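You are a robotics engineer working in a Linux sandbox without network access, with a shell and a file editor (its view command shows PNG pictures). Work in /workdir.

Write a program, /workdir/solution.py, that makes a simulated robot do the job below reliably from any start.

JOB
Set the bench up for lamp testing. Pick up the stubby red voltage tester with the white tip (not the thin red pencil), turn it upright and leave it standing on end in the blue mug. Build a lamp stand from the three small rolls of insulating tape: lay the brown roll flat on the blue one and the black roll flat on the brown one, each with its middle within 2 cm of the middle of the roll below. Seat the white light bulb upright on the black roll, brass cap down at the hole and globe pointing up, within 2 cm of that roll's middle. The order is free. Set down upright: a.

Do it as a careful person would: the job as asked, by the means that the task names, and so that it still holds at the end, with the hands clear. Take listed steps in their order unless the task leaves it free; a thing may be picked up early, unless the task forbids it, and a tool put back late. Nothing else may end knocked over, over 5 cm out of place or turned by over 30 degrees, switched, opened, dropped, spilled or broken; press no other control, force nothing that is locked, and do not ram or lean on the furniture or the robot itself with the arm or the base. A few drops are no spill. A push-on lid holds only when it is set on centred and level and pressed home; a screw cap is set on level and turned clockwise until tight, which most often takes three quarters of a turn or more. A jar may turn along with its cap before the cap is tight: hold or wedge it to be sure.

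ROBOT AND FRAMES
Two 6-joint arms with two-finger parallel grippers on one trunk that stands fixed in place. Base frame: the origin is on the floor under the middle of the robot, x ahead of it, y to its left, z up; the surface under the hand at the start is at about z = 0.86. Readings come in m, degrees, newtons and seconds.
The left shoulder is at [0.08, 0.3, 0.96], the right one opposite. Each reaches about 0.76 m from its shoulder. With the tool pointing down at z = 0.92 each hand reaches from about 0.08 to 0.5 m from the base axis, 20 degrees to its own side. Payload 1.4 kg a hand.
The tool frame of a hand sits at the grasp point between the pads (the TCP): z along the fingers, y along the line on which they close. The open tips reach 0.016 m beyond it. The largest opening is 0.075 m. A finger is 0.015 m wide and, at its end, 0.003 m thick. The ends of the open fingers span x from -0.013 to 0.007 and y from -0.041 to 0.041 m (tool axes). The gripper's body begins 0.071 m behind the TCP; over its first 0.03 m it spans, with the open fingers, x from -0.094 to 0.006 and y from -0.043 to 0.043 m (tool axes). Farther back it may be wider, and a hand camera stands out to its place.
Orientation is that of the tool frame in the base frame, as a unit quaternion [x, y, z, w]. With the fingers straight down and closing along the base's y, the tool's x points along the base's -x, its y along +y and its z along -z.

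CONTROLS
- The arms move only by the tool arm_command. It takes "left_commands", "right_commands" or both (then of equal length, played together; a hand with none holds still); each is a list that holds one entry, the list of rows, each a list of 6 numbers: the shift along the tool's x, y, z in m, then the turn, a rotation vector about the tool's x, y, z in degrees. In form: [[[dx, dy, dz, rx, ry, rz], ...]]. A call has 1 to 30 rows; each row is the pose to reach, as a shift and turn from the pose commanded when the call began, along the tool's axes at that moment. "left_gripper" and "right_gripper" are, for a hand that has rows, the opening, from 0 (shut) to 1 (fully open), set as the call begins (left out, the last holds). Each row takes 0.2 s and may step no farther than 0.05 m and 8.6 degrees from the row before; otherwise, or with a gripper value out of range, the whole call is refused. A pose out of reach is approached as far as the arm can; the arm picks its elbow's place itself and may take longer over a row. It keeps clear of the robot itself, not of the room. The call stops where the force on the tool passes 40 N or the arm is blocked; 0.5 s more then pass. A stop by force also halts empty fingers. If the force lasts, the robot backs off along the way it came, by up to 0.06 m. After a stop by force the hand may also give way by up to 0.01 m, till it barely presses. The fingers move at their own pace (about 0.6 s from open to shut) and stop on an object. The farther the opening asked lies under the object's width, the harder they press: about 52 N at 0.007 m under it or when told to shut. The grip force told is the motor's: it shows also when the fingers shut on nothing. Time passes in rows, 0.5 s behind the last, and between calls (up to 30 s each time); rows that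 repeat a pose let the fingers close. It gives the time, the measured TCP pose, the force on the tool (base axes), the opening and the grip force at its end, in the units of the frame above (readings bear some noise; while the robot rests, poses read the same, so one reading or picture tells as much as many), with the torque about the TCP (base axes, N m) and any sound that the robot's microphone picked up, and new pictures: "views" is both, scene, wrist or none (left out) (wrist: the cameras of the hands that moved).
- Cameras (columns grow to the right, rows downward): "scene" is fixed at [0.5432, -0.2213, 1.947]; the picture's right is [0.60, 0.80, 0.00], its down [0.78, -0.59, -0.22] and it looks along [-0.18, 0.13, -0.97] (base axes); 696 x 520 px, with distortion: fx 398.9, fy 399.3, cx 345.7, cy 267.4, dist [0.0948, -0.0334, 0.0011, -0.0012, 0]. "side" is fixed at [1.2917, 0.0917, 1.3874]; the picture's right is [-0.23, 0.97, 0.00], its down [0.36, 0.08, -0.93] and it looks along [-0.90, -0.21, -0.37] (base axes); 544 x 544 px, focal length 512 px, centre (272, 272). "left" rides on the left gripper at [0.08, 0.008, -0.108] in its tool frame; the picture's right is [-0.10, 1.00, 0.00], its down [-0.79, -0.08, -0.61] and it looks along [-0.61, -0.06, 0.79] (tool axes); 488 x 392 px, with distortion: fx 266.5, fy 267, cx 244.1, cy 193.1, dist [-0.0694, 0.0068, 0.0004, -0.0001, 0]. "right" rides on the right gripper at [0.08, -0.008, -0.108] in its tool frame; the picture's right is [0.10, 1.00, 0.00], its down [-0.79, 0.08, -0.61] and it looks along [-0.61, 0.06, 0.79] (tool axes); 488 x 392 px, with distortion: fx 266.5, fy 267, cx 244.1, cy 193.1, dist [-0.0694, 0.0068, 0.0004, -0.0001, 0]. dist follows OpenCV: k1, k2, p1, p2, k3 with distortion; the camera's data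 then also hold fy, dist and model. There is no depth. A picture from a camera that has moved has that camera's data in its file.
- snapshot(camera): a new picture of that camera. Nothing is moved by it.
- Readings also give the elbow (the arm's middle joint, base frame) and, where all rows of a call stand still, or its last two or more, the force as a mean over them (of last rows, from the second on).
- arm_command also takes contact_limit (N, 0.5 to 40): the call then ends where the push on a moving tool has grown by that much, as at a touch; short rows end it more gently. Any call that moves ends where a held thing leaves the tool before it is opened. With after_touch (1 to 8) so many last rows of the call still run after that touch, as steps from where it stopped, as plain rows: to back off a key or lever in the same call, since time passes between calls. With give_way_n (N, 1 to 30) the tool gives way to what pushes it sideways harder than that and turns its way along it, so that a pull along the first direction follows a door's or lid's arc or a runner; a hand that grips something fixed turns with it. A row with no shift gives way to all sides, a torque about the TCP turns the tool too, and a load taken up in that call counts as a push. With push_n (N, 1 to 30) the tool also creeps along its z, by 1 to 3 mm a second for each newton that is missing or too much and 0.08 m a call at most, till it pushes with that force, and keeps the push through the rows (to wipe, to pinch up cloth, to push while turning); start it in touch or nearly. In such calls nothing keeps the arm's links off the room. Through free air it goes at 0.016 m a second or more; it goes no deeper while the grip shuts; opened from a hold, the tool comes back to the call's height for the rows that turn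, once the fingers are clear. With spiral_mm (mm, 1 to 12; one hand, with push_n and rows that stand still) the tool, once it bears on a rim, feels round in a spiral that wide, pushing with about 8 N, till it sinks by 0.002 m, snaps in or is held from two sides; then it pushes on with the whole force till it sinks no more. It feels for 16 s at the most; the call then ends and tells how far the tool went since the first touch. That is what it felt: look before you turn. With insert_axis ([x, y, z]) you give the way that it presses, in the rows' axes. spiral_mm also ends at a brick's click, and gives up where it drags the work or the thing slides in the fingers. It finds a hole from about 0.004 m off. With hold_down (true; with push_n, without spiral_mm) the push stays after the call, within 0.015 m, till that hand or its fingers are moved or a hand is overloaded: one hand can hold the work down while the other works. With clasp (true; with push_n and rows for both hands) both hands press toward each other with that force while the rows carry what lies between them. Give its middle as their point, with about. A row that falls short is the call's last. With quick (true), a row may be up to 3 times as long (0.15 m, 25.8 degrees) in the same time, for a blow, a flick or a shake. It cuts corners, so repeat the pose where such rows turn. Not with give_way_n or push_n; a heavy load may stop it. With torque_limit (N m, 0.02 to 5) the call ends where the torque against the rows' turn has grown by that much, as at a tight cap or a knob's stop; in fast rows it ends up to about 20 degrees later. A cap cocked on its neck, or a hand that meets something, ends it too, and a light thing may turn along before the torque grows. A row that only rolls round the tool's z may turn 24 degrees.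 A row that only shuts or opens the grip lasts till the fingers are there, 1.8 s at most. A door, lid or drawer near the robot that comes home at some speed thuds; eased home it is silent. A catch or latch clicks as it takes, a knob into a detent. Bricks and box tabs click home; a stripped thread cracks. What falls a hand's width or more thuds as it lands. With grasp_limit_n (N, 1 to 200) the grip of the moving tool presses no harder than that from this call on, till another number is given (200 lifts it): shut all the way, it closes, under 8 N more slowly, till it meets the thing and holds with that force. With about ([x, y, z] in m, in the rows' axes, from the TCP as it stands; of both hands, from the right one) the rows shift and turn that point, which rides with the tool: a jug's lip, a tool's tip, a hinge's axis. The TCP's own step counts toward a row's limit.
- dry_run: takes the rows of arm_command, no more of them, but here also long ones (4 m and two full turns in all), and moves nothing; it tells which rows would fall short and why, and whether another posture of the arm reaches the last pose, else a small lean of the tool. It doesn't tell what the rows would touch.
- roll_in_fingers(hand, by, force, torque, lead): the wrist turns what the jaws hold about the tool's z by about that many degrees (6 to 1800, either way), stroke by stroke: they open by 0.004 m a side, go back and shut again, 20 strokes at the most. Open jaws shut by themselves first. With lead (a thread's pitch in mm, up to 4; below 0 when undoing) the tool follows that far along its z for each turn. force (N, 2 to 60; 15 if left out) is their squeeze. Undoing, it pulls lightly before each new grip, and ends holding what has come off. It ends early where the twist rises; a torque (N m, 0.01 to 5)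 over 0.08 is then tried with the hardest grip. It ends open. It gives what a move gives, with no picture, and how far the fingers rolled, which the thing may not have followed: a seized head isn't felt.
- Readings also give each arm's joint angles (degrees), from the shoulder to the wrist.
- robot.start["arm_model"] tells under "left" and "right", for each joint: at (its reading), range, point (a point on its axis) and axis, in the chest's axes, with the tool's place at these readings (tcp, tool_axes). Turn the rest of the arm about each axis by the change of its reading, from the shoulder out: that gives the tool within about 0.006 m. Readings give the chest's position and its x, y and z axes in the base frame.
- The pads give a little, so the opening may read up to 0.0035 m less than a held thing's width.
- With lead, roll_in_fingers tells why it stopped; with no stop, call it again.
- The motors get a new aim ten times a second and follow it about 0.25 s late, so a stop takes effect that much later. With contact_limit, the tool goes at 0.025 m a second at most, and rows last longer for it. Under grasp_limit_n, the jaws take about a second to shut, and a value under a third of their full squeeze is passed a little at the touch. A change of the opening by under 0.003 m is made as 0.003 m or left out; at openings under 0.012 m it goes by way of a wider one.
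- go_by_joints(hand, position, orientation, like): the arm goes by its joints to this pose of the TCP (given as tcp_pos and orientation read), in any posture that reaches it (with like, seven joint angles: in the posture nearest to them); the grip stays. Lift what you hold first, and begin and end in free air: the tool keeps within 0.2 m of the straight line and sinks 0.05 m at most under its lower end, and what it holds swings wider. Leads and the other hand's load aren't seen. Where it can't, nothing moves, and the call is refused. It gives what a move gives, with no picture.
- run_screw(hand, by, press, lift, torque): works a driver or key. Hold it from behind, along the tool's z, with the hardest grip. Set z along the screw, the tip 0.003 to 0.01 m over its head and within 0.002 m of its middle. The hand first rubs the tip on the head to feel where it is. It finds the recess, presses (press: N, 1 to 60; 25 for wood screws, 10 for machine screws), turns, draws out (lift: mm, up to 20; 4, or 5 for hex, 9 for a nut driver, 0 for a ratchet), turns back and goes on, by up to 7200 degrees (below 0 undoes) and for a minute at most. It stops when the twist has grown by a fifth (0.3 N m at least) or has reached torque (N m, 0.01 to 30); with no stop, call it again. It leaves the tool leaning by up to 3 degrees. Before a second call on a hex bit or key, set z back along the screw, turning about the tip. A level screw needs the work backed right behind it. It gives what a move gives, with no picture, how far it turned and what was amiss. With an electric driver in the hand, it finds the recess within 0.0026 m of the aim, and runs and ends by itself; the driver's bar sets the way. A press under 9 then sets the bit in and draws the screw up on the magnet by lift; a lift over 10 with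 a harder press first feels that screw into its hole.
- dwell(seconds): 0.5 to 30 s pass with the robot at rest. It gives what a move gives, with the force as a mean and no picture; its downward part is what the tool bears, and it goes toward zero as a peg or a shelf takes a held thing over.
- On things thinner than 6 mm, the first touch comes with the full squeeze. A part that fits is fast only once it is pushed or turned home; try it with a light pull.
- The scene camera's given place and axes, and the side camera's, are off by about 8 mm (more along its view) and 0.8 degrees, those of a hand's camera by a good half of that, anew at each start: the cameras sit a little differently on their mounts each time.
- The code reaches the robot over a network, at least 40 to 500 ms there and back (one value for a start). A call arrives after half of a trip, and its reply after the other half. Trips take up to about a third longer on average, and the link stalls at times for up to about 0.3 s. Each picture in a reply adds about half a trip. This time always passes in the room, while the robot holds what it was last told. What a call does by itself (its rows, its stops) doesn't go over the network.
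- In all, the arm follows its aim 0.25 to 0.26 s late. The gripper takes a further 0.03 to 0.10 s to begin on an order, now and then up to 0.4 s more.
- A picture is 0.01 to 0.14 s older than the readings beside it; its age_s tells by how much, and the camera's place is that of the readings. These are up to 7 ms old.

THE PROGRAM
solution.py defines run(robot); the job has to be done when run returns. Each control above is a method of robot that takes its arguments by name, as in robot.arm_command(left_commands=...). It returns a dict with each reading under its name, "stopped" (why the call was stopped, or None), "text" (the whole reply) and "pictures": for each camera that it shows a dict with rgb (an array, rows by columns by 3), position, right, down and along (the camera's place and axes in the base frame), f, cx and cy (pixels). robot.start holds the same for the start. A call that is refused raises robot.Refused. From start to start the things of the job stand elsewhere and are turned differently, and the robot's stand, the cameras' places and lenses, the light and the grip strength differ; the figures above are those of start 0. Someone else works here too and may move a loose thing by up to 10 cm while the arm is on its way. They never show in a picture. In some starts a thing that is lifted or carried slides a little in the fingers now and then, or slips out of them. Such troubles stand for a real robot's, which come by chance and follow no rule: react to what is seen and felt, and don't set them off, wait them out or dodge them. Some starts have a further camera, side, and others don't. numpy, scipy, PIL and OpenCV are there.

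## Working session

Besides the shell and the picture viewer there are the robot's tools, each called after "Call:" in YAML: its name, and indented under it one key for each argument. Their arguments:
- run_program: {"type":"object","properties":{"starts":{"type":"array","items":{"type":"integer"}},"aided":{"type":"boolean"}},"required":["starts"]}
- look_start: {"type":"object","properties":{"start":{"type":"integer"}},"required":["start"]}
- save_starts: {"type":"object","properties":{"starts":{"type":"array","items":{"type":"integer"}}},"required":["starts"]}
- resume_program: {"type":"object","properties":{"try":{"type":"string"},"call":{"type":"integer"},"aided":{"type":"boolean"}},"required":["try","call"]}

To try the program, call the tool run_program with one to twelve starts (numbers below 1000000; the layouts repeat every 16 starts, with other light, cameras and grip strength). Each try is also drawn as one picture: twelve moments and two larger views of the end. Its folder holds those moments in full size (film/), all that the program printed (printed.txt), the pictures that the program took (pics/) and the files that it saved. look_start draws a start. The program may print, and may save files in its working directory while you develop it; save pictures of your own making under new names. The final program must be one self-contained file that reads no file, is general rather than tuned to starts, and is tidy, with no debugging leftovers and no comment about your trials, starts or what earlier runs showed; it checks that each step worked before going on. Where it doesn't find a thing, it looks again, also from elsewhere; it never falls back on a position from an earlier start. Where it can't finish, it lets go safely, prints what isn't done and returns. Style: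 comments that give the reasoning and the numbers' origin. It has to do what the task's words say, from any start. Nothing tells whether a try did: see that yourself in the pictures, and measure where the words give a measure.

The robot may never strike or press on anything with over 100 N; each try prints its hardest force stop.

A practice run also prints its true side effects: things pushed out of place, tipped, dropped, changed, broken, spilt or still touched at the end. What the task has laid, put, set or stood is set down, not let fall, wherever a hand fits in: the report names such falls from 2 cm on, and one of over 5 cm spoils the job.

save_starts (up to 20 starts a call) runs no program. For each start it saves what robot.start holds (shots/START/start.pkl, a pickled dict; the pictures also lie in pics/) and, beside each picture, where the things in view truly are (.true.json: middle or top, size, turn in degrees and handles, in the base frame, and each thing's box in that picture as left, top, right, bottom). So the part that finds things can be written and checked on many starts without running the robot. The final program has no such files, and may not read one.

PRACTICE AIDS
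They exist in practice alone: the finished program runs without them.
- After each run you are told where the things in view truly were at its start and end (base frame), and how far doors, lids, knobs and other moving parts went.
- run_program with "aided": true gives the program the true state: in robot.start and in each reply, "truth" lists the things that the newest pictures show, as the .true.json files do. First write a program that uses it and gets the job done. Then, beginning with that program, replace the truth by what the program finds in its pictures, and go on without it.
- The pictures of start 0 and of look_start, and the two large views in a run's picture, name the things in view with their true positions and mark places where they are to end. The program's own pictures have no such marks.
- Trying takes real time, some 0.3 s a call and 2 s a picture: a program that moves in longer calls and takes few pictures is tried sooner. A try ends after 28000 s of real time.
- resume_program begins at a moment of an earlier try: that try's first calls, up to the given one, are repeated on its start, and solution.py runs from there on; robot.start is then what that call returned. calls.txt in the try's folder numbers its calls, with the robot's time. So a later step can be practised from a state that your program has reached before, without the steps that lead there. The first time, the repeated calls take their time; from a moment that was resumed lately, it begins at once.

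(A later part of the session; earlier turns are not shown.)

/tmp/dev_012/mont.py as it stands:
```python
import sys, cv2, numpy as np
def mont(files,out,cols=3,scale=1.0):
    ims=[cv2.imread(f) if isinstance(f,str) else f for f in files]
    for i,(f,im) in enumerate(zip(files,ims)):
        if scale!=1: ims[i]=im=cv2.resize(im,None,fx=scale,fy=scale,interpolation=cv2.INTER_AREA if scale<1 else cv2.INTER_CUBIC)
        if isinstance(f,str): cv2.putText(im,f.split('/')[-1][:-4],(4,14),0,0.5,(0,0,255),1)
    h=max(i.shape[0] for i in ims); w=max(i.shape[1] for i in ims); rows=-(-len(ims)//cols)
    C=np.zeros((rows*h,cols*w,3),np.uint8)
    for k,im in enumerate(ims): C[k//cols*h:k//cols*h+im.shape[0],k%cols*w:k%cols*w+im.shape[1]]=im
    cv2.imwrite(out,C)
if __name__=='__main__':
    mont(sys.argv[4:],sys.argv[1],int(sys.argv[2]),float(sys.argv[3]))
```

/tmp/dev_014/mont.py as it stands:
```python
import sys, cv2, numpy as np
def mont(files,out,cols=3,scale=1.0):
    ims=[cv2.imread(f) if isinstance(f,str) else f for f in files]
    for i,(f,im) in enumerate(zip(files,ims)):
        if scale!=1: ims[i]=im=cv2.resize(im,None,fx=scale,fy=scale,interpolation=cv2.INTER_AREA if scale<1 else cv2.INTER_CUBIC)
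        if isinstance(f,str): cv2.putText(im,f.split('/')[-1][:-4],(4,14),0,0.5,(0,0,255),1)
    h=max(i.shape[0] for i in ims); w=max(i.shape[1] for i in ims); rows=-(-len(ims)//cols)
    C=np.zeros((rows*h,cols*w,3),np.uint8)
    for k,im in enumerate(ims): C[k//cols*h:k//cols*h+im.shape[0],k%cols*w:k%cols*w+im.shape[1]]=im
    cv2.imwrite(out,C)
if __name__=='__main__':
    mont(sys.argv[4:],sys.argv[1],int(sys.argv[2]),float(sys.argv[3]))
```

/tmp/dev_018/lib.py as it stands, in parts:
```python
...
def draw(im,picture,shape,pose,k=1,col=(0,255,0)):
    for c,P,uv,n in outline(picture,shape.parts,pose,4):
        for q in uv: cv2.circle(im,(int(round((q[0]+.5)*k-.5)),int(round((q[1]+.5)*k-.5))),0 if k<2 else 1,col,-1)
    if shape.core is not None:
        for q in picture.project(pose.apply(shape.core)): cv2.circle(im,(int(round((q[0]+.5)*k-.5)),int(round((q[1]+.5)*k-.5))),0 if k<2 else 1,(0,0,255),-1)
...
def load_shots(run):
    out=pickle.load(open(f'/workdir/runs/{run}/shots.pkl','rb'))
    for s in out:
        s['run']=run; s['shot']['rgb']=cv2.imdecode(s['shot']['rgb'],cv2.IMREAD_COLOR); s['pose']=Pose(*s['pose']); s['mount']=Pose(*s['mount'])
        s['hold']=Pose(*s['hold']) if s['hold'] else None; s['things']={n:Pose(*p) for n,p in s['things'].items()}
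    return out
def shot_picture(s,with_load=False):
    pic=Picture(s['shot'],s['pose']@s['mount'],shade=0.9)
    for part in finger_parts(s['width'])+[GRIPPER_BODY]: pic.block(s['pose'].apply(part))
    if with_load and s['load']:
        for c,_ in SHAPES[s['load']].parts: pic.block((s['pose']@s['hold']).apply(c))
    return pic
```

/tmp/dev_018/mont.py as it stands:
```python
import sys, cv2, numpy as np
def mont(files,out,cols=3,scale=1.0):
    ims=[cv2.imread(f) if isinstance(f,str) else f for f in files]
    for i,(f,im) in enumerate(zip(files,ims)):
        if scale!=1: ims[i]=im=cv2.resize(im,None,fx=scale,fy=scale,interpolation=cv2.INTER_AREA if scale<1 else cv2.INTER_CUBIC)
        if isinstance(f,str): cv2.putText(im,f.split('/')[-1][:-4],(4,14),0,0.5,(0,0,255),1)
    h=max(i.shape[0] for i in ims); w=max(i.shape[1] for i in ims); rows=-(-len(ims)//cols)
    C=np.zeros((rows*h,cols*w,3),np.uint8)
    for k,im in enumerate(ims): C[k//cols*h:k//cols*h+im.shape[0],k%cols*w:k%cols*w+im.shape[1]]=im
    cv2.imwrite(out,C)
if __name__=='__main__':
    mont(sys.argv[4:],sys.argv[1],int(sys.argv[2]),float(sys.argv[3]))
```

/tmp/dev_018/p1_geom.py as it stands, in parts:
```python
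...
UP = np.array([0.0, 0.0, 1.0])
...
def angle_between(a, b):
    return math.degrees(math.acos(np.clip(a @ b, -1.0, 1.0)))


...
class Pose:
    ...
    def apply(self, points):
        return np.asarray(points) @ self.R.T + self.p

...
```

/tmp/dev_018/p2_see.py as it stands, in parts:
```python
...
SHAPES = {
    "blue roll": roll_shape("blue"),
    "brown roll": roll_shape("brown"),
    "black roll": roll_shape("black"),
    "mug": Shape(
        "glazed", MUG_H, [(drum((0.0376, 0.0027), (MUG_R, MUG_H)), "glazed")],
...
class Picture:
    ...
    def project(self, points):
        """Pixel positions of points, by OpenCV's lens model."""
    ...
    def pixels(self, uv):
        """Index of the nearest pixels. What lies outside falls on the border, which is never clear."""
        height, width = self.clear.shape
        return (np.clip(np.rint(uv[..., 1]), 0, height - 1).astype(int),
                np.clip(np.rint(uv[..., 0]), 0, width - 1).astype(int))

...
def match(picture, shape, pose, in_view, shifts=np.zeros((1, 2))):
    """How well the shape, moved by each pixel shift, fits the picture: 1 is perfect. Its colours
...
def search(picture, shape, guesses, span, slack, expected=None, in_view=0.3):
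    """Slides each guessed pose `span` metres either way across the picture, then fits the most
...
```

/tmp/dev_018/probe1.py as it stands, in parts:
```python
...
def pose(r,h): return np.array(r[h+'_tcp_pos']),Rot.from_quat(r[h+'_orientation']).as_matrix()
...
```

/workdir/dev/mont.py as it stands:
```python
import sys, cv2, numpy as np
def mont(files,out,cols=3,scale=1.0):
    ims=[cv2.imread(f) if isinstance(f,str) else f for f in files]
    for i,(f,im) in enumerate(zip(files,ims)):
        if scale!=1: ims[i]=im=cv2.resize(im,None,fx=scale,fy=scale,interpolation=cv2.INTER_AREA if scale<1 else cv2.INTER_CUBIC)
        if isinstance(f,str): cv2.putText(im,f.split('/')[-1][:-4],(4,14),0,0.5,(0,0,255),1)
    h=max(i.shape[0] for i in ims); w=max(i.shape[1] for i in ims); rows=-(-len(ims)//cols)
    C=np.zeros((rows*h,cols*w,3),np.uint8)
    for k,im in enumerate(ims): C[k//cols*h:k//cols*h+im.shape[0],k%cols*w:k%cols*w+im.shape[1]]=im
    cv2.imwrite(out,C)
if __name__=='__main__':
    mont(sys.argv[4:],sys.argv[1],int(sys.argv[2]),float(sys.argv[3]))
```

```bash
cd /workdir; grep -av "settle\|travel\|  grip" runs/020_start1702/log.txt | cut -c1-330 | awk '/===== brown roll/{n++} n>=2{print}' | awk '/===== bulb/{exit} {print}' | cut -c1-260 | head -90; grep -a "mounts" runs/020_start1702/log.txt; grep -a "survey None" runs/020_start1702/log.txt | head -1
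```

```text
[95 188] ===== brown roll 
[98 197] survey 0.14 ['blu', 'bro', 'bla', 'mug', 'bul']  blu:0.88 bro:0.86 bla:0.84 gla:0.86 whi:0.93
[99 198] look brown roll moved 3.4 at [ 587.9 -138.9  860. ] rel [ 19.1  -5.8 149.6] shift [-3.7 -1.6 -0.7] twist [ 0.1  0.1 -0. ] scores  bro:0.97 blu:0.00 bla:0.97 bul:0.99
[99 198] plan brown roll ('right', 'cost 0.7', array([30. ,  1.5, -2.6]), 'stop', None)
[102 202] look brown roll moved 0.1 at [ 587.8 -138.7  860. ] rel [-5.3 -1.7 60.1] shift [-4.7 -0.8 -0.6] twist [ 0.1  0.1 -0. ] scores  bro:0.97 blu:0.00 bla:0.58 mug:0.24 bul:0.77
[104 204] look brown roll moved 0.2 at [ 587.7 -138.6  860. ] rel [-1.4 -0.8 40.2] shift [-4.9 -0.8 -1. ] twist [ 0.1  0.2 -0.1] scores  bro:0.93 blu:0.00 bla:0.46 mug:0.20 bul:0.81
[106 207] look brown roll moved 0.5 at [ 587.6 -138.1  860. ] rel [ 6.6  0.6 20.2] shift [-4.9 -1.8 -1.3] twist [ 0.1  0.3 -0. ] scores  bro:0.89 blu:0.00 bla:0.25 mug:0.24 bul:0.73
[107 209]       TRUTH roll of [0.589, -0.139, 0.87] yaw 69.0 tilt 0 [0.86, 0.879]
[108 210]       TRUTH roll of [0.587, -0.14, 0.892] yaw 69.0 tilt 1 [0.882, 0.902]
[109 211] hold brown roll True pad in thing [ 1.1  0.3 16.4] lean 30.5 side -0.0 w 66.7
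[110 211] survey 0.14 ['blu', 'bla', 'mug', 'bul']  blu:0.93 bla:0.80 gla:0.86 whi:0.94
[111 214]       TRUTH roll of [0.477, -0.176, 0.907] yaw 59.0 tilt 0 [0.897, 0.916]
[112 214] hold brown roll True pad in thing [ 1.1  0.3 16.4] lean 30.4 side -0.1 w 66.7
[112 214] look blue roll moved 0.3 at [ 445.4 -100.   860. ] rel [41.  80.1 42.4] shift [-4.  -2.2 -1.3] twist [ 0.1  0.1 -0.1] scores  blu:0.95 bla:0.69 bul:0.00
[113 217]       TRUTH roll of [0.445, -0.1, 0.91] yaw 69.0 tilt 0 [0.9, 0.92]
[115 219] hold brown roll True pad in thing [ 1.1  0.4 16.4] lean 30.3 side -0.1 w 66.7
[115 219] look blue roll moved 0.2 at [445.2 -99.9 860. ] rel [26.9  0.  55.1] shift [-3.2 -2.7 -1.1] twist [-0.2 -0.2 -0. ] scores  blu:0.74 bla:0.63
[116 220]       TRUTH roll of [0.444, -0.1, 0.9] yaw 69.0 tilt 0 [0.89, 0.91]
[117 222]       TRUTH roll of [0.446, -0.099, 0.889] yaw 69.0 tilt 0 [0.879, 0.898]
[117 222]   release brown roll foot [445.3 -98.7 879.2] F [0.7, 0.0, 4.1]
[121 228] inspect brown roll off [ 0.6  1.  19. ] tilt 0.0 scores  bro:0.81 blu:0.57
[121 228] plan black roll ('left', 'cost 0.7', array([35. ,  1.2, -1.8]), 'stop', None)
[121 228] ===== black roll 
[125 243] survey 0.14 ['bro', 'mug', 'bul']  bro:0.93 bla:0.59 WIDE-bla:0.35 gla:0.87 whi:0.94
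[126 244] look black roll moved 0.8 at [527.2   5.7 860. ] rel [ 27.9 -43.5 149.2] shift [-3.8 -0.1 -0.5] twist [-0.6  0.3 -0.1] scores  bla:0.90 bro:0.57 mug:0.80
[126 244] plan black roll ('left', 'cost 0.7', array([35. ,  1.2, -1.7]), 'stop', None)
[129 249] look black roll moved 0.4 at [527.4   5.4 860. ] rel [-1.5 -0.1 59.3] shift [-4.2  1.7 -1.3] twist [-0.8  0.5 -0.2] scores  bla:0.67 bro:0.63 mug:0.69
[131 251] look black roll moved 0.1 at [527.4   5.3 860. ] rel [ 0.1  0.1 39.4] shift [-4.1  1.9 -1.7] twist [-0.8  0.5 -0.2] scores  bla:0.56 bro:0.67 mug:0.69
[133 253] look black roll moved 0.6 at [527.7   5.8 860. ] rel [ 6.7  0.9 20.3] shift [-4.7  0.7 -2.1] twist [-0.8  0.7 -0. ] scores  bla:0.56 bro:0.70 mug:0.64
[134 256]       TRUTH roll of [0.528, 0.007, 0.87] yaw 154.0 tilt 0 [0.86, 0.879]
[135 257]       TRUTH roll of [0.526, 0.008, 0.893] yaw 154.0 tilt 1 [0.883, 0.903]
[136 258] hold black roll True pad in thing [ 0.1 -0.  16.4] lean 35.4 side 0.2 w 66.7
[137 258] survey 0.14 ['bro', 'mug', 'bul']  bro:0.90 gla:0.85 whi:0.94
[138 260]       TRUTH roll of [0.5, -0.034, 0.92] yaw 143.0 tilt 0 [0.911, 0.93]
[139 261] hold black roll True pad in thing [ 0.3 -0.2 16.3] lean 35.5 side 0.2 w 66.7
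[139 261] look brown roll moved 1.5 at [444.5 -99.2 878.4] rel [ 25.4 -84.8  50. ] shift [-2.9  3.7 -0.4] twist [-0.8  0.7 -0.2] scores  bro:0.44 WIDE-bro:0.65 mug:0.68
[139 261] TROUBLE the brown roll is off its place
[140 262]       TRUTH roll of [0.498, -0.033, 0.938] yaw 143.0 tilt 1 [0.928, 0.948]
[141 264]       TRUTH roll of [0.528, 0.005, 0.891] yaw 154.0 tilt 0 [0.881, 0.9]
[142 266]       TRUTH roll of [0.527, 0.005, 0.88] yaw 154.0 tilt 0 [0.87, 0.889]
[143 266]       TRUTH roll of [0.528, 0.007, 0.88] yaw 154.0 tilt 0 [0.87, 0.889]
[144 268]   release black roll foot [529.1   5.8 860.9] F [1.0, -2.7, 2.5]
[149 280] survey None ['bro', 'bla', 'mug', 'bul', 'tes']  blu:0.00 WIDE-blu:0.00 bro:0.91 bla:0.80 gla:0.86 whi:0.94 blu[445.2 -99.9 860. ] bro[444.5 -99.2 878.4] bla[529.    5.8 860. ] mug[683.8  74.7 860. ] bul[ 723.7 -258.2  860. ] tes[683.8  74.7 868. ]
[149 280] plan brown roll ('left', 'cost 1.5', array([33.6, -0.9,  4.4]), 'stop', None)
[149 280] ===== brown roll 
[152 291] survey 0.14 ['bla', 'mug', 'bul']  bro:0.00 WIDE-bro:0.00 bla:0.82 gla:0.85 whi:0.94
[153 292] look brown roll moved 0.7 at [ 444.3 -100.   879. ] rel [ 18.4  -0.2 145.1] shift [-3.8  1.8 -3.4] twist [-0.7  0.4  0.3] scores  bro:0.82 bla:0.84
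[153 292] plan brown roll ('left', 'cost 1.3', array([34.9, -2.1,  3. ]), 'stop', None)
[156 296] look brown roll moved 0.6 at [ 444.9 -100.1  879. ] rel [-2.6  2.2 63.1] shift [-5.3  2.1 -3. ] twist [-0.7  0.6  0.2] scores  bro:0.53 bla:0.84 mug:0.00
[158 298] look brown roll moved 0.0 at [ 444.9 -100.1  879. ] rel [-3.2  0.4 60. ] shift [-5.3  2.1 -3. ] twist [-0.7  0.6  0.2] scores  bro:0.45
[160 300] look brown roll moved 0.0 at [ 444.9 -100.1  879. ] rel [ 0.5  0.5 39.8] shift [-5.3  2.1 -3. ] twist [-0.7  0.6  0.2] scores  bro:0.31
[162 303] look brown roll moved 0.5 at [ 444.8 -100.6  879. ] rel [ 5.8 -1.5 22.9] shift [-4.7  4.4 -1.2] twist [-0.7  0.6  0. ] scores  bro:0.65 bla:0.30 mug:0.00
[164 305] look brown roll moved 0.1 at [ 444.7 -100.7  879. ] rel [ 6.9 -0.5 21.1] shift [-4.6  4.6 -1. ] twist [-0.7  0.6  0. ] scores  bro:0.66 bla:0.22 mug:0.00
[165 306]       TRUTH roll of [0.446, -0.1, 0.87] yaw -148.0 tilt 0 [0.86, 0.879]
[166 308]       TRUTH roll of [0.444, -0.098, 0.912] yaw 69.0 tilt 1 [0.902, 0.923]
[167 309] hold brown roll True pad in thing [-0.4  0.2 17.4] lean 39.8 side -0.4 w 66.7
[168 309] survey 0.14 ['bla', 'mug', 'bul']  blu:0.00 WIDE-blu:0.00 bla:0.83 gla:0.86 whi:0.93
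[169 312]       TRUTH roll of [0.496, -0.04, 0.905] yaw 77.0 tilt 4 [0.892, 0.918]
[170 313] hold brown roll True pad in thing [ 0.4 -0.8 17. ] lean 40.0 side 0.9 w 66.7
[170 313] look blue roll moved 0.4 at [ 445.1 -100.2  860. ] rel [ 29.3 -77.9  46.2] shift [-4.2  2.1 -3.3] twist [-0.8  1.2 -0.2] scores  blu:0.55 WIDE-blu:0.55 bla:0.91 mug:0.17
[171 316]       TRUTH roll of [0.445, -0.096, 0.909] yaw 69.0 tilt 5 [0.895, 0.922]
[173 317] hold brown roll False pad in thing [ 0.4 -0.8 17. ] lean 40.0 side 0.9 w 66.7
[173 317] look blue roll moved 0.5 at [ 444.9 -100.7  860. ] rel [31.2 -3.1 49.1] shift [-3.7  4.  -4.1] twist [-0.5  0.4 -0.1] scores  blu:0.72 bla:0.33 mug:0.00
[174 319]       TRUTH roll of [0.444, -0.097, 0.9] yaw 69.0 tilt 4 [0.887, 0.912]
[176 322]       TRUTH roll of [0.448, -0.102, 0.891] yaw 69.0 tilt 5 [0.878, 0.904]
[176 322]   release brown roll foot [ 446.7 -103.5  879.6] F [1.1, 0.2, 2.7]
[177 323]       TRUTH roll of [0.448, -0.103, 0.888] yaw 70.0 tilt 0 [0.879, 0.898]
[180 327] inspect brown roll off [ 1.9 -2.  19. ] tilt 0.0 scores  bro:0.70 blu:0.45
[180 327] plan black roll ('left', 'cost 0.7', array([35. ,  0.9, -1.3]), 'stop', None)
[180 327] ===== black roll 
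[182 331] survey 0.14 ['bro', 'mug', 'bul']  bro:0.84 bla:0.58 WIDE-bla:0.34 gla:0.88 whi:0.93
[183 332] look black roll moved 0.5 at [528.5   5.9 860. ] rel [ 30.9 -40.4 147.6] shift [-4.5 -0.4 -1.8] twist [-0.7  0.2 -0.5] scores  bla:0.86 bro:0.58 mug:0.84
[183 332] plan black roll ('left', 'cost 0.7', array([35. ,  0.7, -1. ]), 'stop', None)
[187 337] look black roll moved 0.5 at [528.8   5.5 860. ] rel [-2.9 -2.4 60.4] shift [-5.3  1.5 -1.6] twist [-0.8  0.4 -0.6] scores  bla:0.67 bro:0.59 mug:0.69
[189 339] look black roll moved 0.9 at [528.5   4.6 860. ] rel [-2.  -2.3 59.1] shift [-4.8  2.6 -1.3] twist [-0.8  0.6 -0.7] scores  bla:0.68 bro:0.64 mug:0.69
[192 343] look black roll moved 0.2 at [528.3   4.5 860. ] rel [ 1.8 -0.7 39.5] shift [-4.5  2.8 -1.7] twist [-0.8  0.7 -0.7] scores  bla:0.61 bro:0.69 mug:0.69
[196 347] look black roll moved 0.1 at [528.3   4.7 860. ] rel [ 8.5  0.6 18. ] shift [-4.5  2.5 -2.1] twist [-0.8  0.7 -0.6] scores  bla:0.58 bro:0.70 mug:0.53
[198 350]       TRUTH roll of [0.528, 0.007, 0.887] yaw 154.0 tilt 1 [0.877, 0.897]
[199 351] hold black roll False pad in thing [ 2.  -1.2 13. ] lean 35.6 side -0.0 w 67.0
[200 351] survey 0.14 ['bro', 'mug', 'bul']  bro:0.86 gla:0.85 whi:0.93
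[201 353]       TRUTH roll of [0.502, -0.039, 0.92] yaw 144.0 tilt 1 [0.91, 0.93]
[202 354] hold black roll True pad in thing [ 2.  -1.1 12.2] lean 35.9 side 0.1 w 67.0
[202 354] look brown roll moved 1.1 at [ 446.2 -103.7  879. ] rel [ 24.9 -84.8  44.6] shift [-3.1  4.7  0.5] twist [-0.8  0.7 -0.7] scores  bro:0.34 WIDE-bro:0.66 mug:0.40
[205 359]       TRUTH roll of [0.448, -0.105, 0.925] yaw 135.0 tilt 0 [0.915, 0.935]
[206 360] hold black roll False pad in thing [ 2.  -1.1 12.2] lean 35.9 side 0.1 w 67.0
[206 360] look brown roll moved 0.2 at [ 446.3 -103.5  879. ] rel [30.   1.3 43.9] shift [-3.7  4.2 -3.9] twist [-0.9  0.  -0.7] scores  bro:0.59 mug:0.00
[207 362]       TRUTH roll of [0.448, -0.105, 0.92] yaw 135.0 tilt 1 [0.91, 0.93]
[208 363]       TRUTH roll of [0.448, -0.105, 0.908] yaw 135.0 tilt 1 [0.898, 0.918]
[209 364]       TRUTH roll of [0.45, -0.107, 0.908] yaw 135.0 tilt 1 [0.898, 0.918]
[209 364]   release black roll foot [ 449.3 -106.2  898.8] F [1.0, -1.4, 2.1]
[4 11] mounts (array([-6.3,  1.7,  7.7]), 0.71) (array([-8.9, -2.8,  4.5]), 0.67)
[5 11] survey None ['blu', 'bro', 'bla', 'mug', 'bul', 'tes']  WIDE-blu:0.98 WIDE-bro:0.98 WIDE-bla:0.84 WIDE-mug:0.84 WIDE-bul:0.94 WIDE-tes:0.75 blu[ 445.6 -100.1  860. ] bro[ 591.4 -137.7  860. ] bla[527.7   6.3 860. ] mug[681.5  74.8 860. ] bul[ 723.7 -258.2  860. ] tes[486.4 304.5 870. ]
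```

```bash
cd /workdir; cat dev/lib.py; cat dev/t_hold.py; cat dev/ed.py
```

```text
import glob,pickle,json,sys,os,time
_src=''.join(open(f).read() for f in sorted(glob.glob('/workdir/dev/p[0-9]_*.py')))
exec(compile(_src,'joined','exec'))
from mont import mont
np.set_printoptions(precision=1,suppress=True,linewidth=170)
def draw(im,picture,shape,pose,k=1,col=(0,255,0)):
    for c,P,uv,n in outline(picture,shape.parts,pose,4):
        for q in uv: cv2.circle(im,(int(round((q[0]+.5)*k-.5)),int(round((q[1]+.5)*k-.5))),0 if k<2 else 1,col,-1)
    if shape.core is not None:
        for q in picture.project(pose.apply(shape.core)): cv2.circle(im,(int(round((q[0]+.5)*k-.5)),int(round((q[1]+.5)*k-.5))),0 if k<2 else 1,(0,0,255),-1)
def crop(picture,shape,pose,size=200,label='',ext=0.065):
    c=picture.project(middle(shape,pose)); h=max(ext,shape.height*0.6)*picture.pixels_per_metre(middle(shape,pose)); k=size/2/h
    M=np.array([[k,0,size/2-k*c[0]],[0,k,size/2-k*c[1]]])
    im=cv2.warpAffine(np.ascontiguousarray(picture.data['rgb'][:,:,::-1]),M,(size,size),flags=cv2.INTER_CUBIC)
    pts=[uv for _,_,uv,_ in colour_outline(picture,shape,pose,6/k)]
    if shape.core is not None and not is_glancing(picture,shape,pose): pts.append(picture.project(pose.apply(shape.core)))
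    for q in np.vstack(pts)@M[:,:2].T+M[:,2]:
        if 0<=q[0]<size-1 and 0<=q[1]<size-1: im[int(round(q[1])):int(round(q[1]))+2,int(round(q[0])):int(round(q[0]))+2]=(0,255,0)
    if picture.rgb.shape[1]<500: im=im[::-1,::-1].copy()
    cv2.putText(im,label,(2,12),0,0.42,(0,0,255),1)
    return im
def rd(r,h): return Pose(r[h+'_tcp_pos'],Rotation.from_quat(r[h+'_orientation']).as_matrix())
def truths(T):
    out={}; rolls=['brown roll','blue roll','black roll']
    for t in T:
        n=t['name']
        if n.startswith('roll') and rolls: out[rolls.pop(0)]=t
        elif n=='voltage pen': out['tester']=t
        elif n=='mug': out['mug']=t
        elif n.startswith('lamp'): out['bulb']=t
    return out
def true_pose(n,t):
    c=np.array(t['centre'])
    if n=='tester': return lying(SHAPES[n],c[0],c[1],t['yaw'])
    if n=='mug': c=c-0.019*level(t['yaw'])
    return standing(c[0],c[1],t['foot_top_z'][0])
def load_shots(run):
    out=pickle.load(open(f'/workdir/runs/{run}/shots.pkl','rb'))
    for s in out:
        s['run']=run; s['shot']['rgb']=cv2.imdecode(s['shot']['rgb'],cv2.IMREAD_COLOR); s['pose']=Pose(*s['pose']); s['mount']=Pose(*s['mount'])
        s['hold']=Pose(*s['hold']) if s['hold'] else None; s['things']={n:Pose(*p) for n,p in s['things'].items()}
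    return out
def shot_picture(s,with_load=False):
    pic=Picture(s['shot'],s['pose']@s['mount'],shade=0.9)
    for part in finger_parts(s['width'])+[GRIPPER_BODY]: pic.block(s['pose'].apply(part))
    if with_load and s['load']:
        for c,_ in SHAPES[s['load']].parts: pic.block((s['pose']@s['hold']).apply(c))
    return pic
from lib import *
from multiprocessing import Pool
import dataclasses
def one(f):
    out=[]
    for s in pickle.load(open(f,'rb')):
        if s['name']!='tester' or s['tag']!='hold': continue
        shot={**s['shot'],'rgb':cv2.imdecode(s['shot']['rgb'],1)}; tool=Pose(*s['pose']); hold=Pose(*s['hold'])
        pic=Picture(shot,tool@Pose(*s['mount']),None,shade=0.9)
        for part in finger_parts(s['width'])+[GRIPPER_BODY]: pic.block(tool.apply(part))
        pad=Pose(PAD); g=[tool@pad@Pose([0,0,d],about(1,a))@pad.inverse()@hold for d in (0,-0.007,0.007) for a in (0,-10,10,-20,20)]
        r=[]
        for sh in (SHAPES['tester'],dataclasses.replace(SHAPES['tester'],marks=[m for m in SHAPES['tester'].marks if m[2]!='tip'])):
            pose,sc=search(pic,sh,g,0.012,[0.008]*3+[6,6,2],tool@hold)
            r+=[sc,*(1000*(hold.inverse()@tool.inverse()@pose).p if pose else [0,0,0])]
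        out.append((f[14:25],s['n'],np.array(r)))
    return out
np.set_printoptions(precision=2)
with Pool(4) as p: R=sum(p.map(one,sorted(glob.glob('/workdir/runs/01[46]_*/shots.pkl'))),[])
print(len(R),sum(r[2][0]<0.3 for r in R),sum(r[2][4]<0.3 for r in R))
for r in R:
    if r[2][0]<0.3 or np.abs(r[2][5:]).max()>4: print(*r)
def sub(f,old,new,count=1):
    s=open(f).read(); assert s.count(old)>=1,(f,old); assert count!=1 or s.count(old)==1,('many',f,old); open(f,'w').write(s.replace(old,new))
def between(f,a,b,new):
    s=open(f).read(); i=s.index(a); j=s.index(b,i) if b else len(s); open(f,'w').write(s[:i]+new+s[j:])
```

```bash
cd /workdir/dev; cat > t_brown.py <<'E'
from lib import *
S=[s for s in load_shots('020_start1702') if s['tag']=='look' and s['n'] in (139,158,160,202,115)]
ims=[]
for s in S:
    pic=shot_picture(s,True); name=s['name']; pose=s['things'][name]
    print(s['n'],s['hand'],name,'tilt',angle_between(pose.R[:,2],UP),'wood',pic.wood,'score',match(pic,SHAPES[name],pose,0.3))
    im=np.ascontiguousarray(s['shot']['rgb'][:,:,::-1]).copy(); draw(im,pic,SHAPES[name],pose)
    r,g,b=np.moveaxis(np.log((pic.rgb+0.04*pic.wood)/(1.04*pic.wood)),-1,0); warm,cool,light=r-g,b-r,(r+g+b)/3
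    for tag,pts in (('top',SHAPES[name].marks[0][0]),('hole',SHAPES[name].marks[1][0]),('wall',SHAPES[name].marks[2][0])):
        at=pic.pixels(pic.project(pose.apply(pts)))
        with np.printoptions(precision=2): print('  ',tag,'warm',np.median(warm[at]).round(2),'cool',np.median(cool[at]).round(2),'light',np.median(light[at]).round(2),'hole',pic.colours['hole'][at].mean().round(2),'brown',pic.colours['brown'][at].mean().round(2))
    m=np.dstack([pic.colours['hole'],pic.colours['wood']*0.5,pic.colours['brown']])*255*pic.clear[...,None]
    ims+=[im,m.astype(np.uint8)]
mont(ims,'../v/brown.png',4,0.8)
E
python t_brown.py
```

```text
115 right blue roll tilt 0.0 wood [152.9 137.  107.1] score [0.7]
   top warm -0.11 cool 0.48 light -0.72 hole 0.32 brown 0.5
   hole warm 0.25 cool -0.35 light -0.56 hole 0.61 brown 1.0
   wall warm -0.15 cool 0.68 light -0.52 hole 0.24 brown 0.39
139 left brown roll tilt 6.683068883187253 wood [172.9 156.  119. ] score [0.6]
   top warm 0.09 cool -0.03 light -0.56 hole 0.51 brown 0.64
   hole warm 0.19 cool -0.42 light -1.72 hole 1.0 brown 1.0
   wall warm 0.14 cool -0.25 light -0.72 hole 0.68 brown 0.75
158 left brown roll tilt 0.0 wood [178.7 160.6 122.4] score [0.4]
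   top warm 0.08 cool 0.0 light -0.6 hole 0.68 brown 0.53
   hole warm 0.17 cool -0.33 light -1.59 hole 1.0 brown 1.0
   wall warm 0.13 cool -0.22 light -0.65 hole 0.68 brown 0.8
160 left brown roll tilt 0.0 wood [187.9 169.  129.6] score [0.3]
   top warm 0.05 cool 0.05 light -0.62 hole 0.68 brown 0.21
   hole warm 0.18 cool -0.41 light -1.9 hole 1.0 brown 0.99
   wall warm 0.13 cool -0.23 light -0.76 hole 0.72 brown 0.64
202 left brown roll tilt 0.0 wood [169.2 153.1 116.7] score [0.5]
   top warm 0.09 cool -0.02 light -0.52 hole 0.42 brown 0.62
   hole warm 0.17 cool -0.39 light -1.67 hole 1.0 brown 1.0
   wall warm 0.14 cool -0.25 light -0.67 hole 0.6 brown 0.74
```

View /workdir/v/brown.png

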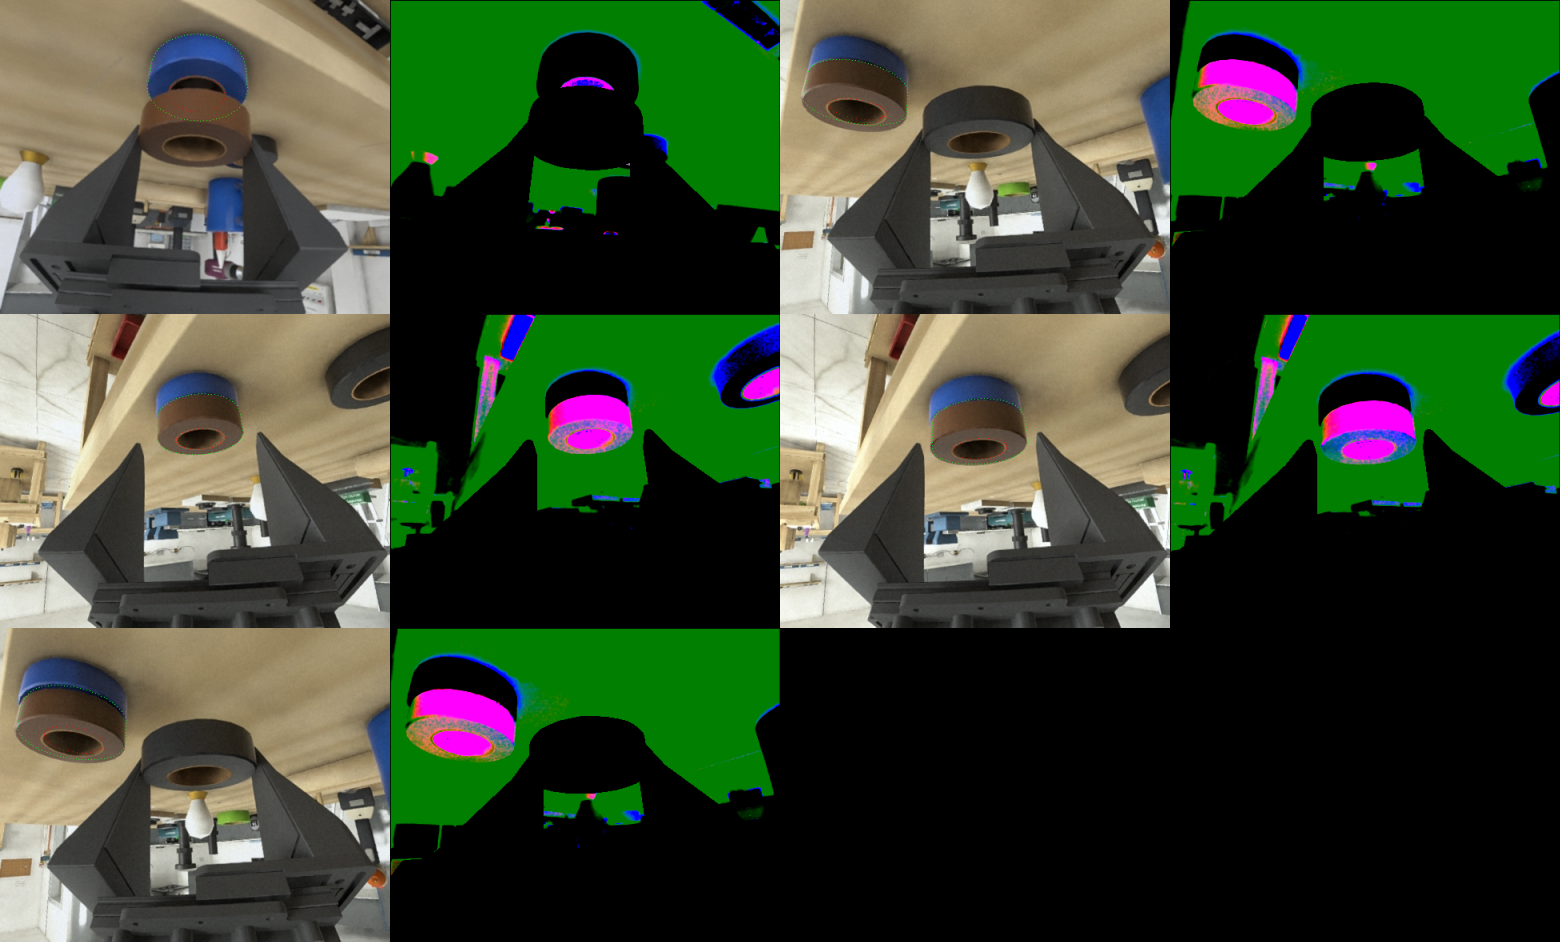

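```bash
cd /workdir; ls runs/019_start1770/pics | grep png | head -24 | tr '\n' ' '; sed -n 15,42p runs/019_start1770/calls.txt | tr '\n' ';'; echo; grep -av "travel" runs/020_start1770/log.txt | cut -c1-190 | awk '/===== brown roll/{exit} {print}' | tail -38
```

```text
000_left.png 000_right.png 000_scene.png 000_side.png 002_right.png 005_left.png 006_scene.png 010_scene.png 011_left.png 015_left.png 018_left.png 021_left.png 024_left.png 025_scene.png 028_left.png 033_left.png 034_scene.png 037_left.png 039_scene.png 050_scene.png 053_scene.png 054_right.png 057_right.png 061_right.png 15 33.8 s arm_command;16 35.3 s arm_command;17 36.1 s arm_command;18 37.6 s arm_command;19 39.2 s arm_command;20 39.9 s arm_command;21 40.1 s snapshot;22 45.9 s arm_command;23 46.7 s arm_command;24 49.9 s arm_command;25 50.9 s arm_command;26 52.3 s arm_command;27 53.0 s arm_command;28 53.2 s snapshot;29 54.3 s arm_command;30 57.9 s arm_command;31 58.7 s arm_command;32 58.9 s snapshot;33 60.2 s arm_command;34 61.4 s arm_command;35 63.0 s arm_command;36 64.2 s arm_command;37 65.5 s arm_command;38 67.5 s arm_command;39 74.1 s arm_command;40 77.3 s arm_command;41 77.4 s snapshot;42 83.8 s arm_command;
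[4 10] mounts (array([ 4.2, -3.4, -8. ]), 0.7) (array([ 2.4,  0.8, -1. ]), 0.73)
[5 10] survey None ['blu', 'bro', 'bla', 'mug', 'bul', 'tes']  WIDE-blu:0.91 WIDE-bro:0.96 WIDE-bla:0.79 WIDE-mug:0.88 WIDE-bul:0.96 WIDE-tes:0.66 blu[577.4 -42.8 860. ] bro[ 454.  -160.1  8
[5 10] plan tester ('left', 'cost 2.4', array([   7. ,  -18.8, -110.8]), 'stop', None)
[5 10] ===== tester 
[8 24] survey 0.14 ['blu', 'bro', 'bla', 'mug', 'bul']  blu:0.91 bro:0.96 bla:0.79 gla:0.86 whi:0.96 red:0.00 WIDE-tes:0.00
[9 26] look tester moved 0.4 at [475.4 256.  870. ] rel [ 53.   23.3 164.2] shift [9.6 7.9 0.5] twist [ 2.5 -1.8  0.2] scores  tes:0.73
[9 26] plan tester ('left', 'cost 2.3', array([   4.4,  -14.4, -107.1]), 'stop', None)
[11 30]   settle calls 1 miss [ 0.   0.9 -0.7] rot [0.  0.4 0.1] lag [0. 0. 0.] F [-1.3, -0.5, 1.3]
[12 30] look tester moved 0.4 at [475.3 255.6 870. ] rel [76.1  1.4 70.5] shift [10.5  9.2  0.5] twist [ 2.9 -1.7  0.2] scores  tes:0.62 blu:0.00 bla:0.00 mug:0.00
[13 32]   grip 0.04 -> 40.0 N 0.0 F [-0.5, 1.5, 1.9]
[14 34]   settle calls 1 miss [-0.2 -0.4 -1.5] rot [-0.2  0.3 -0.1] lag [0. 0. 0.] F [-0.4, -0.7, 2.0]
[15 34] look tester moved 0.6 at [475.4 256.2 870. ] rel [84.8  0.3 55. ] shift [11.   8.3  1.1] twist [ 2.7 -1.5  0.1] scores  tes:0.60 blu:0.00 bla:0.00 mug:0.00
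[16 36]   settle calls 1 miss [-0.7  0.  -1.3] rot [-0.3  0.2 -0. ] lag [0. 0. 0.] F [0.2, 0.3, 1.6]
[17 37] look tester moved 0.1 at [475.4 256.2 870. ] rel [97.1  0.9 38.3] shift [11.1  8.7  1.8] twist [ 2.6 -1.5  0.2] scores  tes:0.56 blu:0.00 bla:0.00 mug:0.00
[18 38]   grip 0.0 -> 23.2 N 49.9 F [0.5, -0.6, 0.8]
[19 40]       TRUTH voltage [0.434, 0.318, 0.897] yaw 117.0 tilt 1 [0.886, 0.907]
[20 41] hold tester True pad in thing [  5.    0.  104.2] lean 74.6 side -0.7 w 23.2
[21 41] survey 0.14 ['blu', 'bro', 'bla', 'mug', 'bul']  blu:0.91 bro:0.96 bla:0.79 gla:0.87 whi:0.96
[22 47]       TRUTH voltage [0.538, 0.185, 1.024] yaw 1.0 tilt 67 [0.95, 1.098]
[23 48] hold tester False pad in thing [  5.    0.  104.2] lean 74.6 side -0.7 w 23.2
[23 48] look mug moved 1.3 at [690.1  45.2 860. ] rel [  60.1 -119.1  253.5] shift [ 9.3  9.9 10.4] twist [ 0.3 -2.6 -0.6] scores  mug:0.71 blu:0.04 bla:0.00
[24 51]       TRUTH voltage [0.665, 0.034, 1.051] yaw 134.0 tilt 96 [0.975, 1.127]
[26 53]       TRUTH voltage [0.667, 0.033, 1.049] yaw 134.0 tilt 96 [0.973, 1.125]
[26 53]   settle calls 2 miss [-0.1  0.   6.8] rot [-0.4 -1.   0.3] lag [ 2.4 -0.9  0. ] F [-7.3, 3.0, -2.1]
[27 54] hold tester False pad in thing [  5.    0.  104.2] lean 74.6 side -0.7 w 23.2
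[28 54] survey 0.14 ['bro', 'bul']  blu:0.00 WIDE-blu:0.00 bro:0.95 bla:0.00 WIDE-bla:0.00 gla:0.00 WIDE-mug:0.00 whi:0.96
[29 55]   settle calls 1 miss [-0.1  0.   6.6] rot [-0.5 -0.9  0.2] lag [ 2.4 -0.9  0. ] F [-5.7, 2.5, -2.0]
[30 59]       TRUTH voltage [0.668, 0.033, 0.957] yaw 135.0 tilt 97 [0.881, 1.033]
[30 59]   settle calls 1 miss [-0.7  0.3  2.1] rot [-0.3 -0.8  0.1] lag [ 2.4 -0.9  0. ] F [0.9, -0.3, 1.4]
[31 59] look mug moved 0.9 at [691.   45.5 860. ] rel [120.   13.8  45.3] shift [-0.5  5.2  8.1] twist [-1.8 -2.9  1.2] scores  mug:0.50 blu:0.00 bro:0.00 bla:0.00 bul:0.00
[32 61]       TRUTH voltage [0.671, 0.04, 0.949] yaw 149.0 tilt 96 [0.873, 1.025]
[32 61]   settle calls 1 miss [-0.5  0.8  2.2] rot [-0.4 -1.1 -0.2] lag [ 2.4 -0.9  0. ] F [0.4, -0.8, 1.6]
[33 62]       TRUTH voltage [0.672, 0.039, 0.943] yaw 149.0 tilt 97 [0.867, 1.019]
[33 62]   release tester foot [690.   45.2 869.8] F [-0.6, -0.6, 1.9]
[34 64]       TRUTH voltage [0.681, 0.034, 0.942] yaw -20.0 tilt 89 [0.867, 1.017]
[34 64]   grip 0.0482 -> 48.2 N 0.0 F [0.2, -1.3, 1.8]
[38 76] survey None ['blu', 'bro', 'bla', 'mug', 'bul', 'tes']  blu:0.91 bro:0.96 bla:0.78 gla:0.87 whi:0.96 blu[577.4 -42.8 860. ] bro[ 454.  -160.1  860. ] bla[438.3  14.8 860. ] mug[691. 
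[38 76] plan brown roll ('right', 'cost 0.8', array([35. ,  0.3, -0.4]), 'stop', None)
```

```bash
cd /workdir; P=runs/019_start1770/pics; python dev/mont.py v/m1770.png 3 1.0 $P/024_left.png $P/028_left.png $P/033_left.png $P/037_left.png $P/034_scene.png $P/039_scene.png; grep -a TRUTH runs/020_start1770/log.txt | grep -a mug
```

```text
[0 0]       TRUTH mug [0.683, 0.019, 0.907] yaw -84.0 tilt 0 [0.86, 0.955]
```

View /workdir/v/m1770.png

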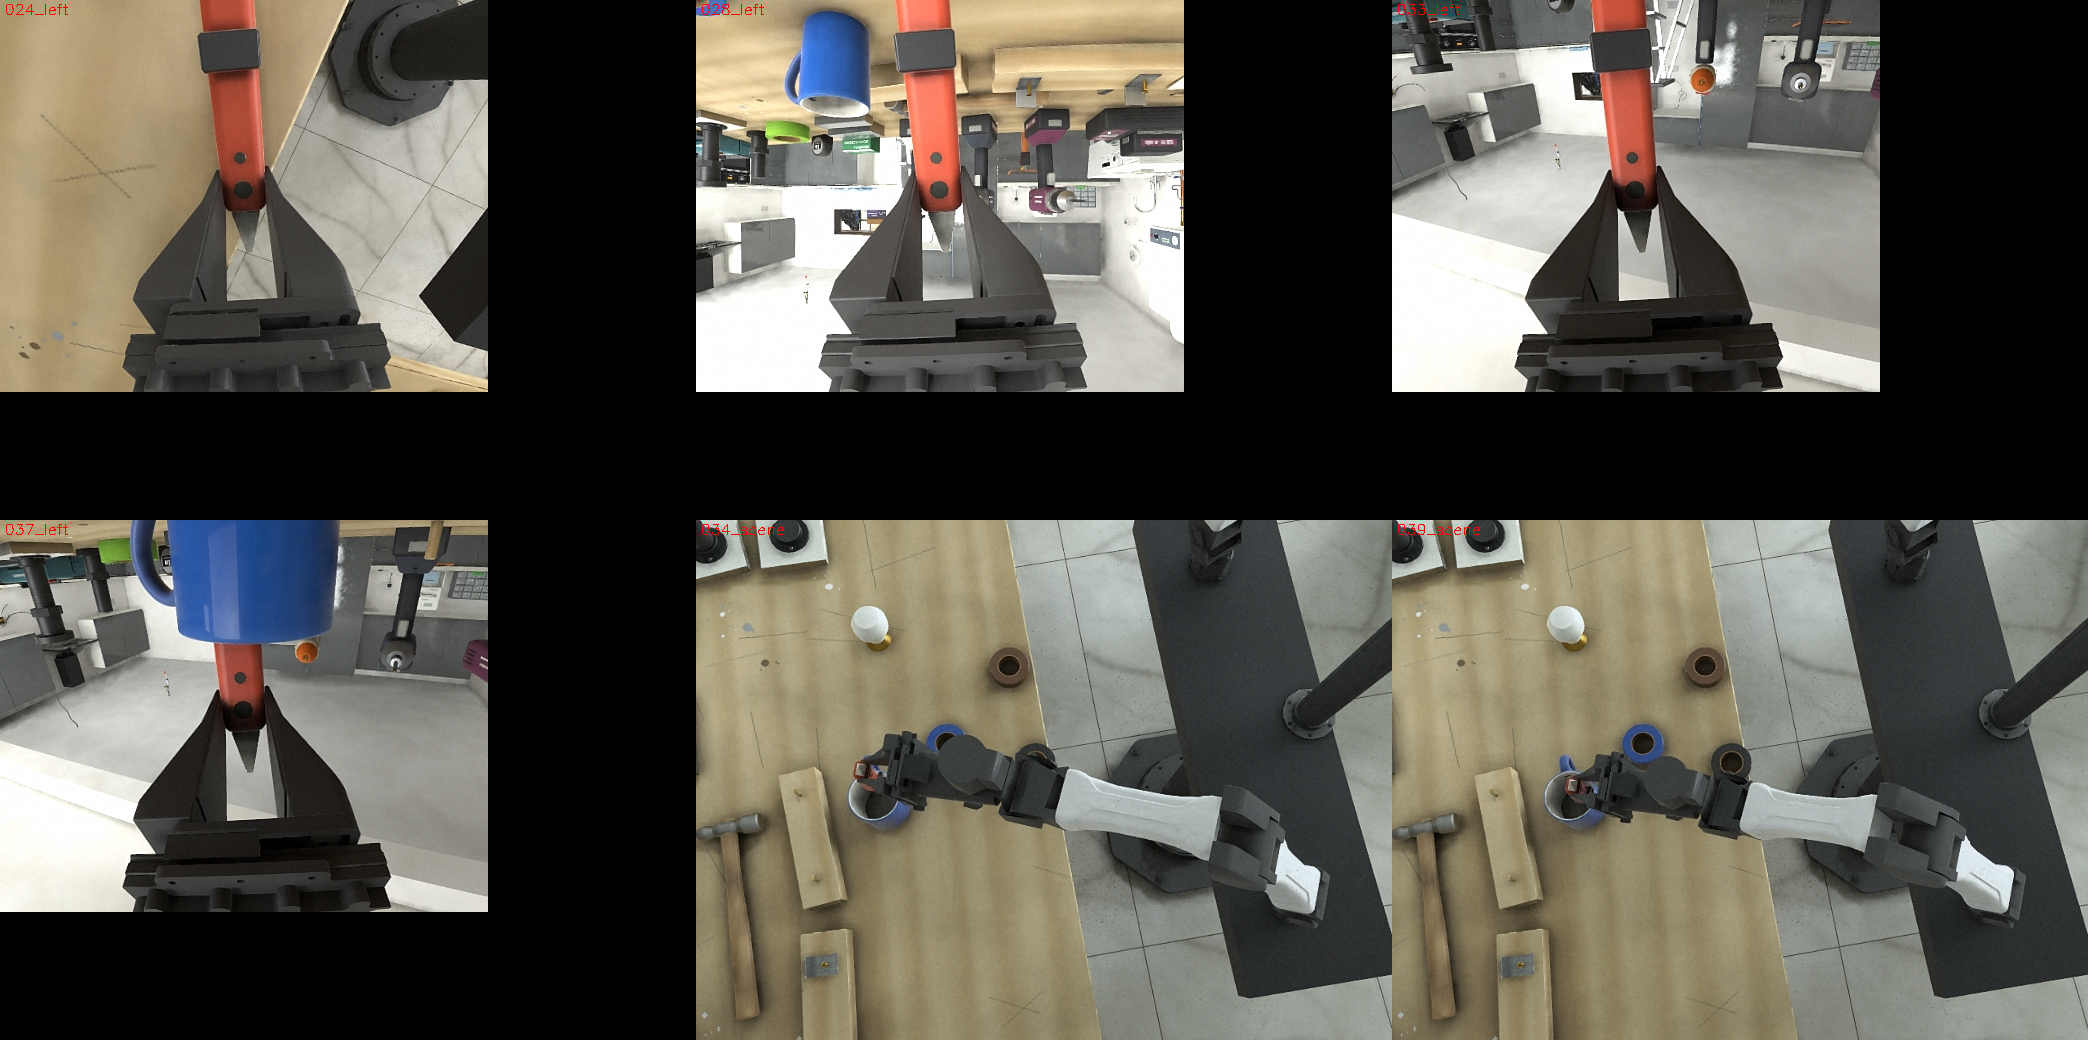

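```bash
cd /workdir/dev; cat > t_entry.py <<'E'
import re,glob,math,sys,numpy as np
pat=sys.argv[1] if len(sys.argv)>1 else '0[12][0-9]'
rows=[]
for f in sorted(glob.glob(f'/workdir/runs/{pat}_*/log.txt')):
    if int(f.split('/')[-2][:3])<14: continue
    mug=None; last=None; looks=[]; trav=None
    for l in open(f,errors='ignore'):
        m=re.search(r'TRUTH (\w+).*?\[(.*?)\] yaw (\S+) tilt (\S+)',l)
        if m and m[1] in('mug','voltage'):
            c=np.array(eval(m[2])); yaw=math.radians(float(m[3])); tilt=math.radians(float(m[4]))
            if m[1]=='mug': mug=c[:2]-0.019*np.array([math.cos(yaw),math.sin(yaw)])
            else: last=(c,np.array([math.cos(yaw)*math.cos(tilt),math.sin(yaw)*math.cos(tilt),math.sin(tilt)]))
        if 'look mug' in l:
            rel=np.array([float(x) for x in re.search(r'rel \[(.*?)\]',l)[1].split()])
            if last and 0.945<last[0][2]<0.975 and abs(last[1][2])>0.9:
                p=last[0]+last[1]*np.sign(last[1][2])*(0.025-0.0745); off=1000*(p[:2]-mug)
                h=mug-np.array([0.08,0.3]); h/=np.linalg.norm(h)
                rows.append((f.split('/')[-2],off@h-3,off@[-h[1],h[0]],np.linalg.norm(looks[-1]),looks[-1],re.search(r'mug:(\S+)',prev)[1]))
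            looks.append(rel); prev=l
for r in sorted(rows,key=lambda r:-math.hypot(r[1],r[2]))[:14]: print(r[0],'out %.0f side %.0f dist %.0f'%r[1:4],r[4],r[5])
a=np.array([r[1:3] for r in rows]); print(len(a),'mean',a.mean(0).round(1),'sd',a.std(0).round(1))
E
python t_entry.py
```

```text
014_start26 out -19 side -9 dist 289 [  58.9 -130.5  251.1] 0.71
020_start1770 out -19 side -7 dist 286 [  60.1 -119.1  253.5] 0.71
016_start90 out -12 side -5 dist 270 [ 29.   80.4 255.8] 0.76
015_start67 out -10 side 6 dist 300 [  28.6 -121.9  272.8] 0.77
018_start146 out -8 side 8 dist 238 [-91.4  86.  202.3] 0.71
017_start94 out 11 side -2 dist 252 [  52.3 -129.   210. ] 0.83
016_start89 out 10 side 4 dist 251 [  46.  -118.9  216.4] 0.85
016_start83 out -10 side 1 dist 272 [  39.6 -115.8  243.1] 0.78
016_start91 out 7 side 6 dist 239 [  65.9 -120.2  195.6] 0.84
014_start59 out 8 side 4 dist 242 [  48.2 -111.6  209.2] 0.86
018_start128 out 7 side 4 dist 215 [ 83.5 -97.5 172.2] 0.85
016_start88 out -5 side 6 dist 271 [  52.5 -112.1  240.8] 0.75
018_start162 out -7 side 4 dist 226 [-95.7  62.1 195.6] 0.69
017_start130 out -7 side 2 dist 224 [-94.7  61.5 193.8] 0.69
37 mean [-1.1  0.1] sd [7.2 4.2]
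```

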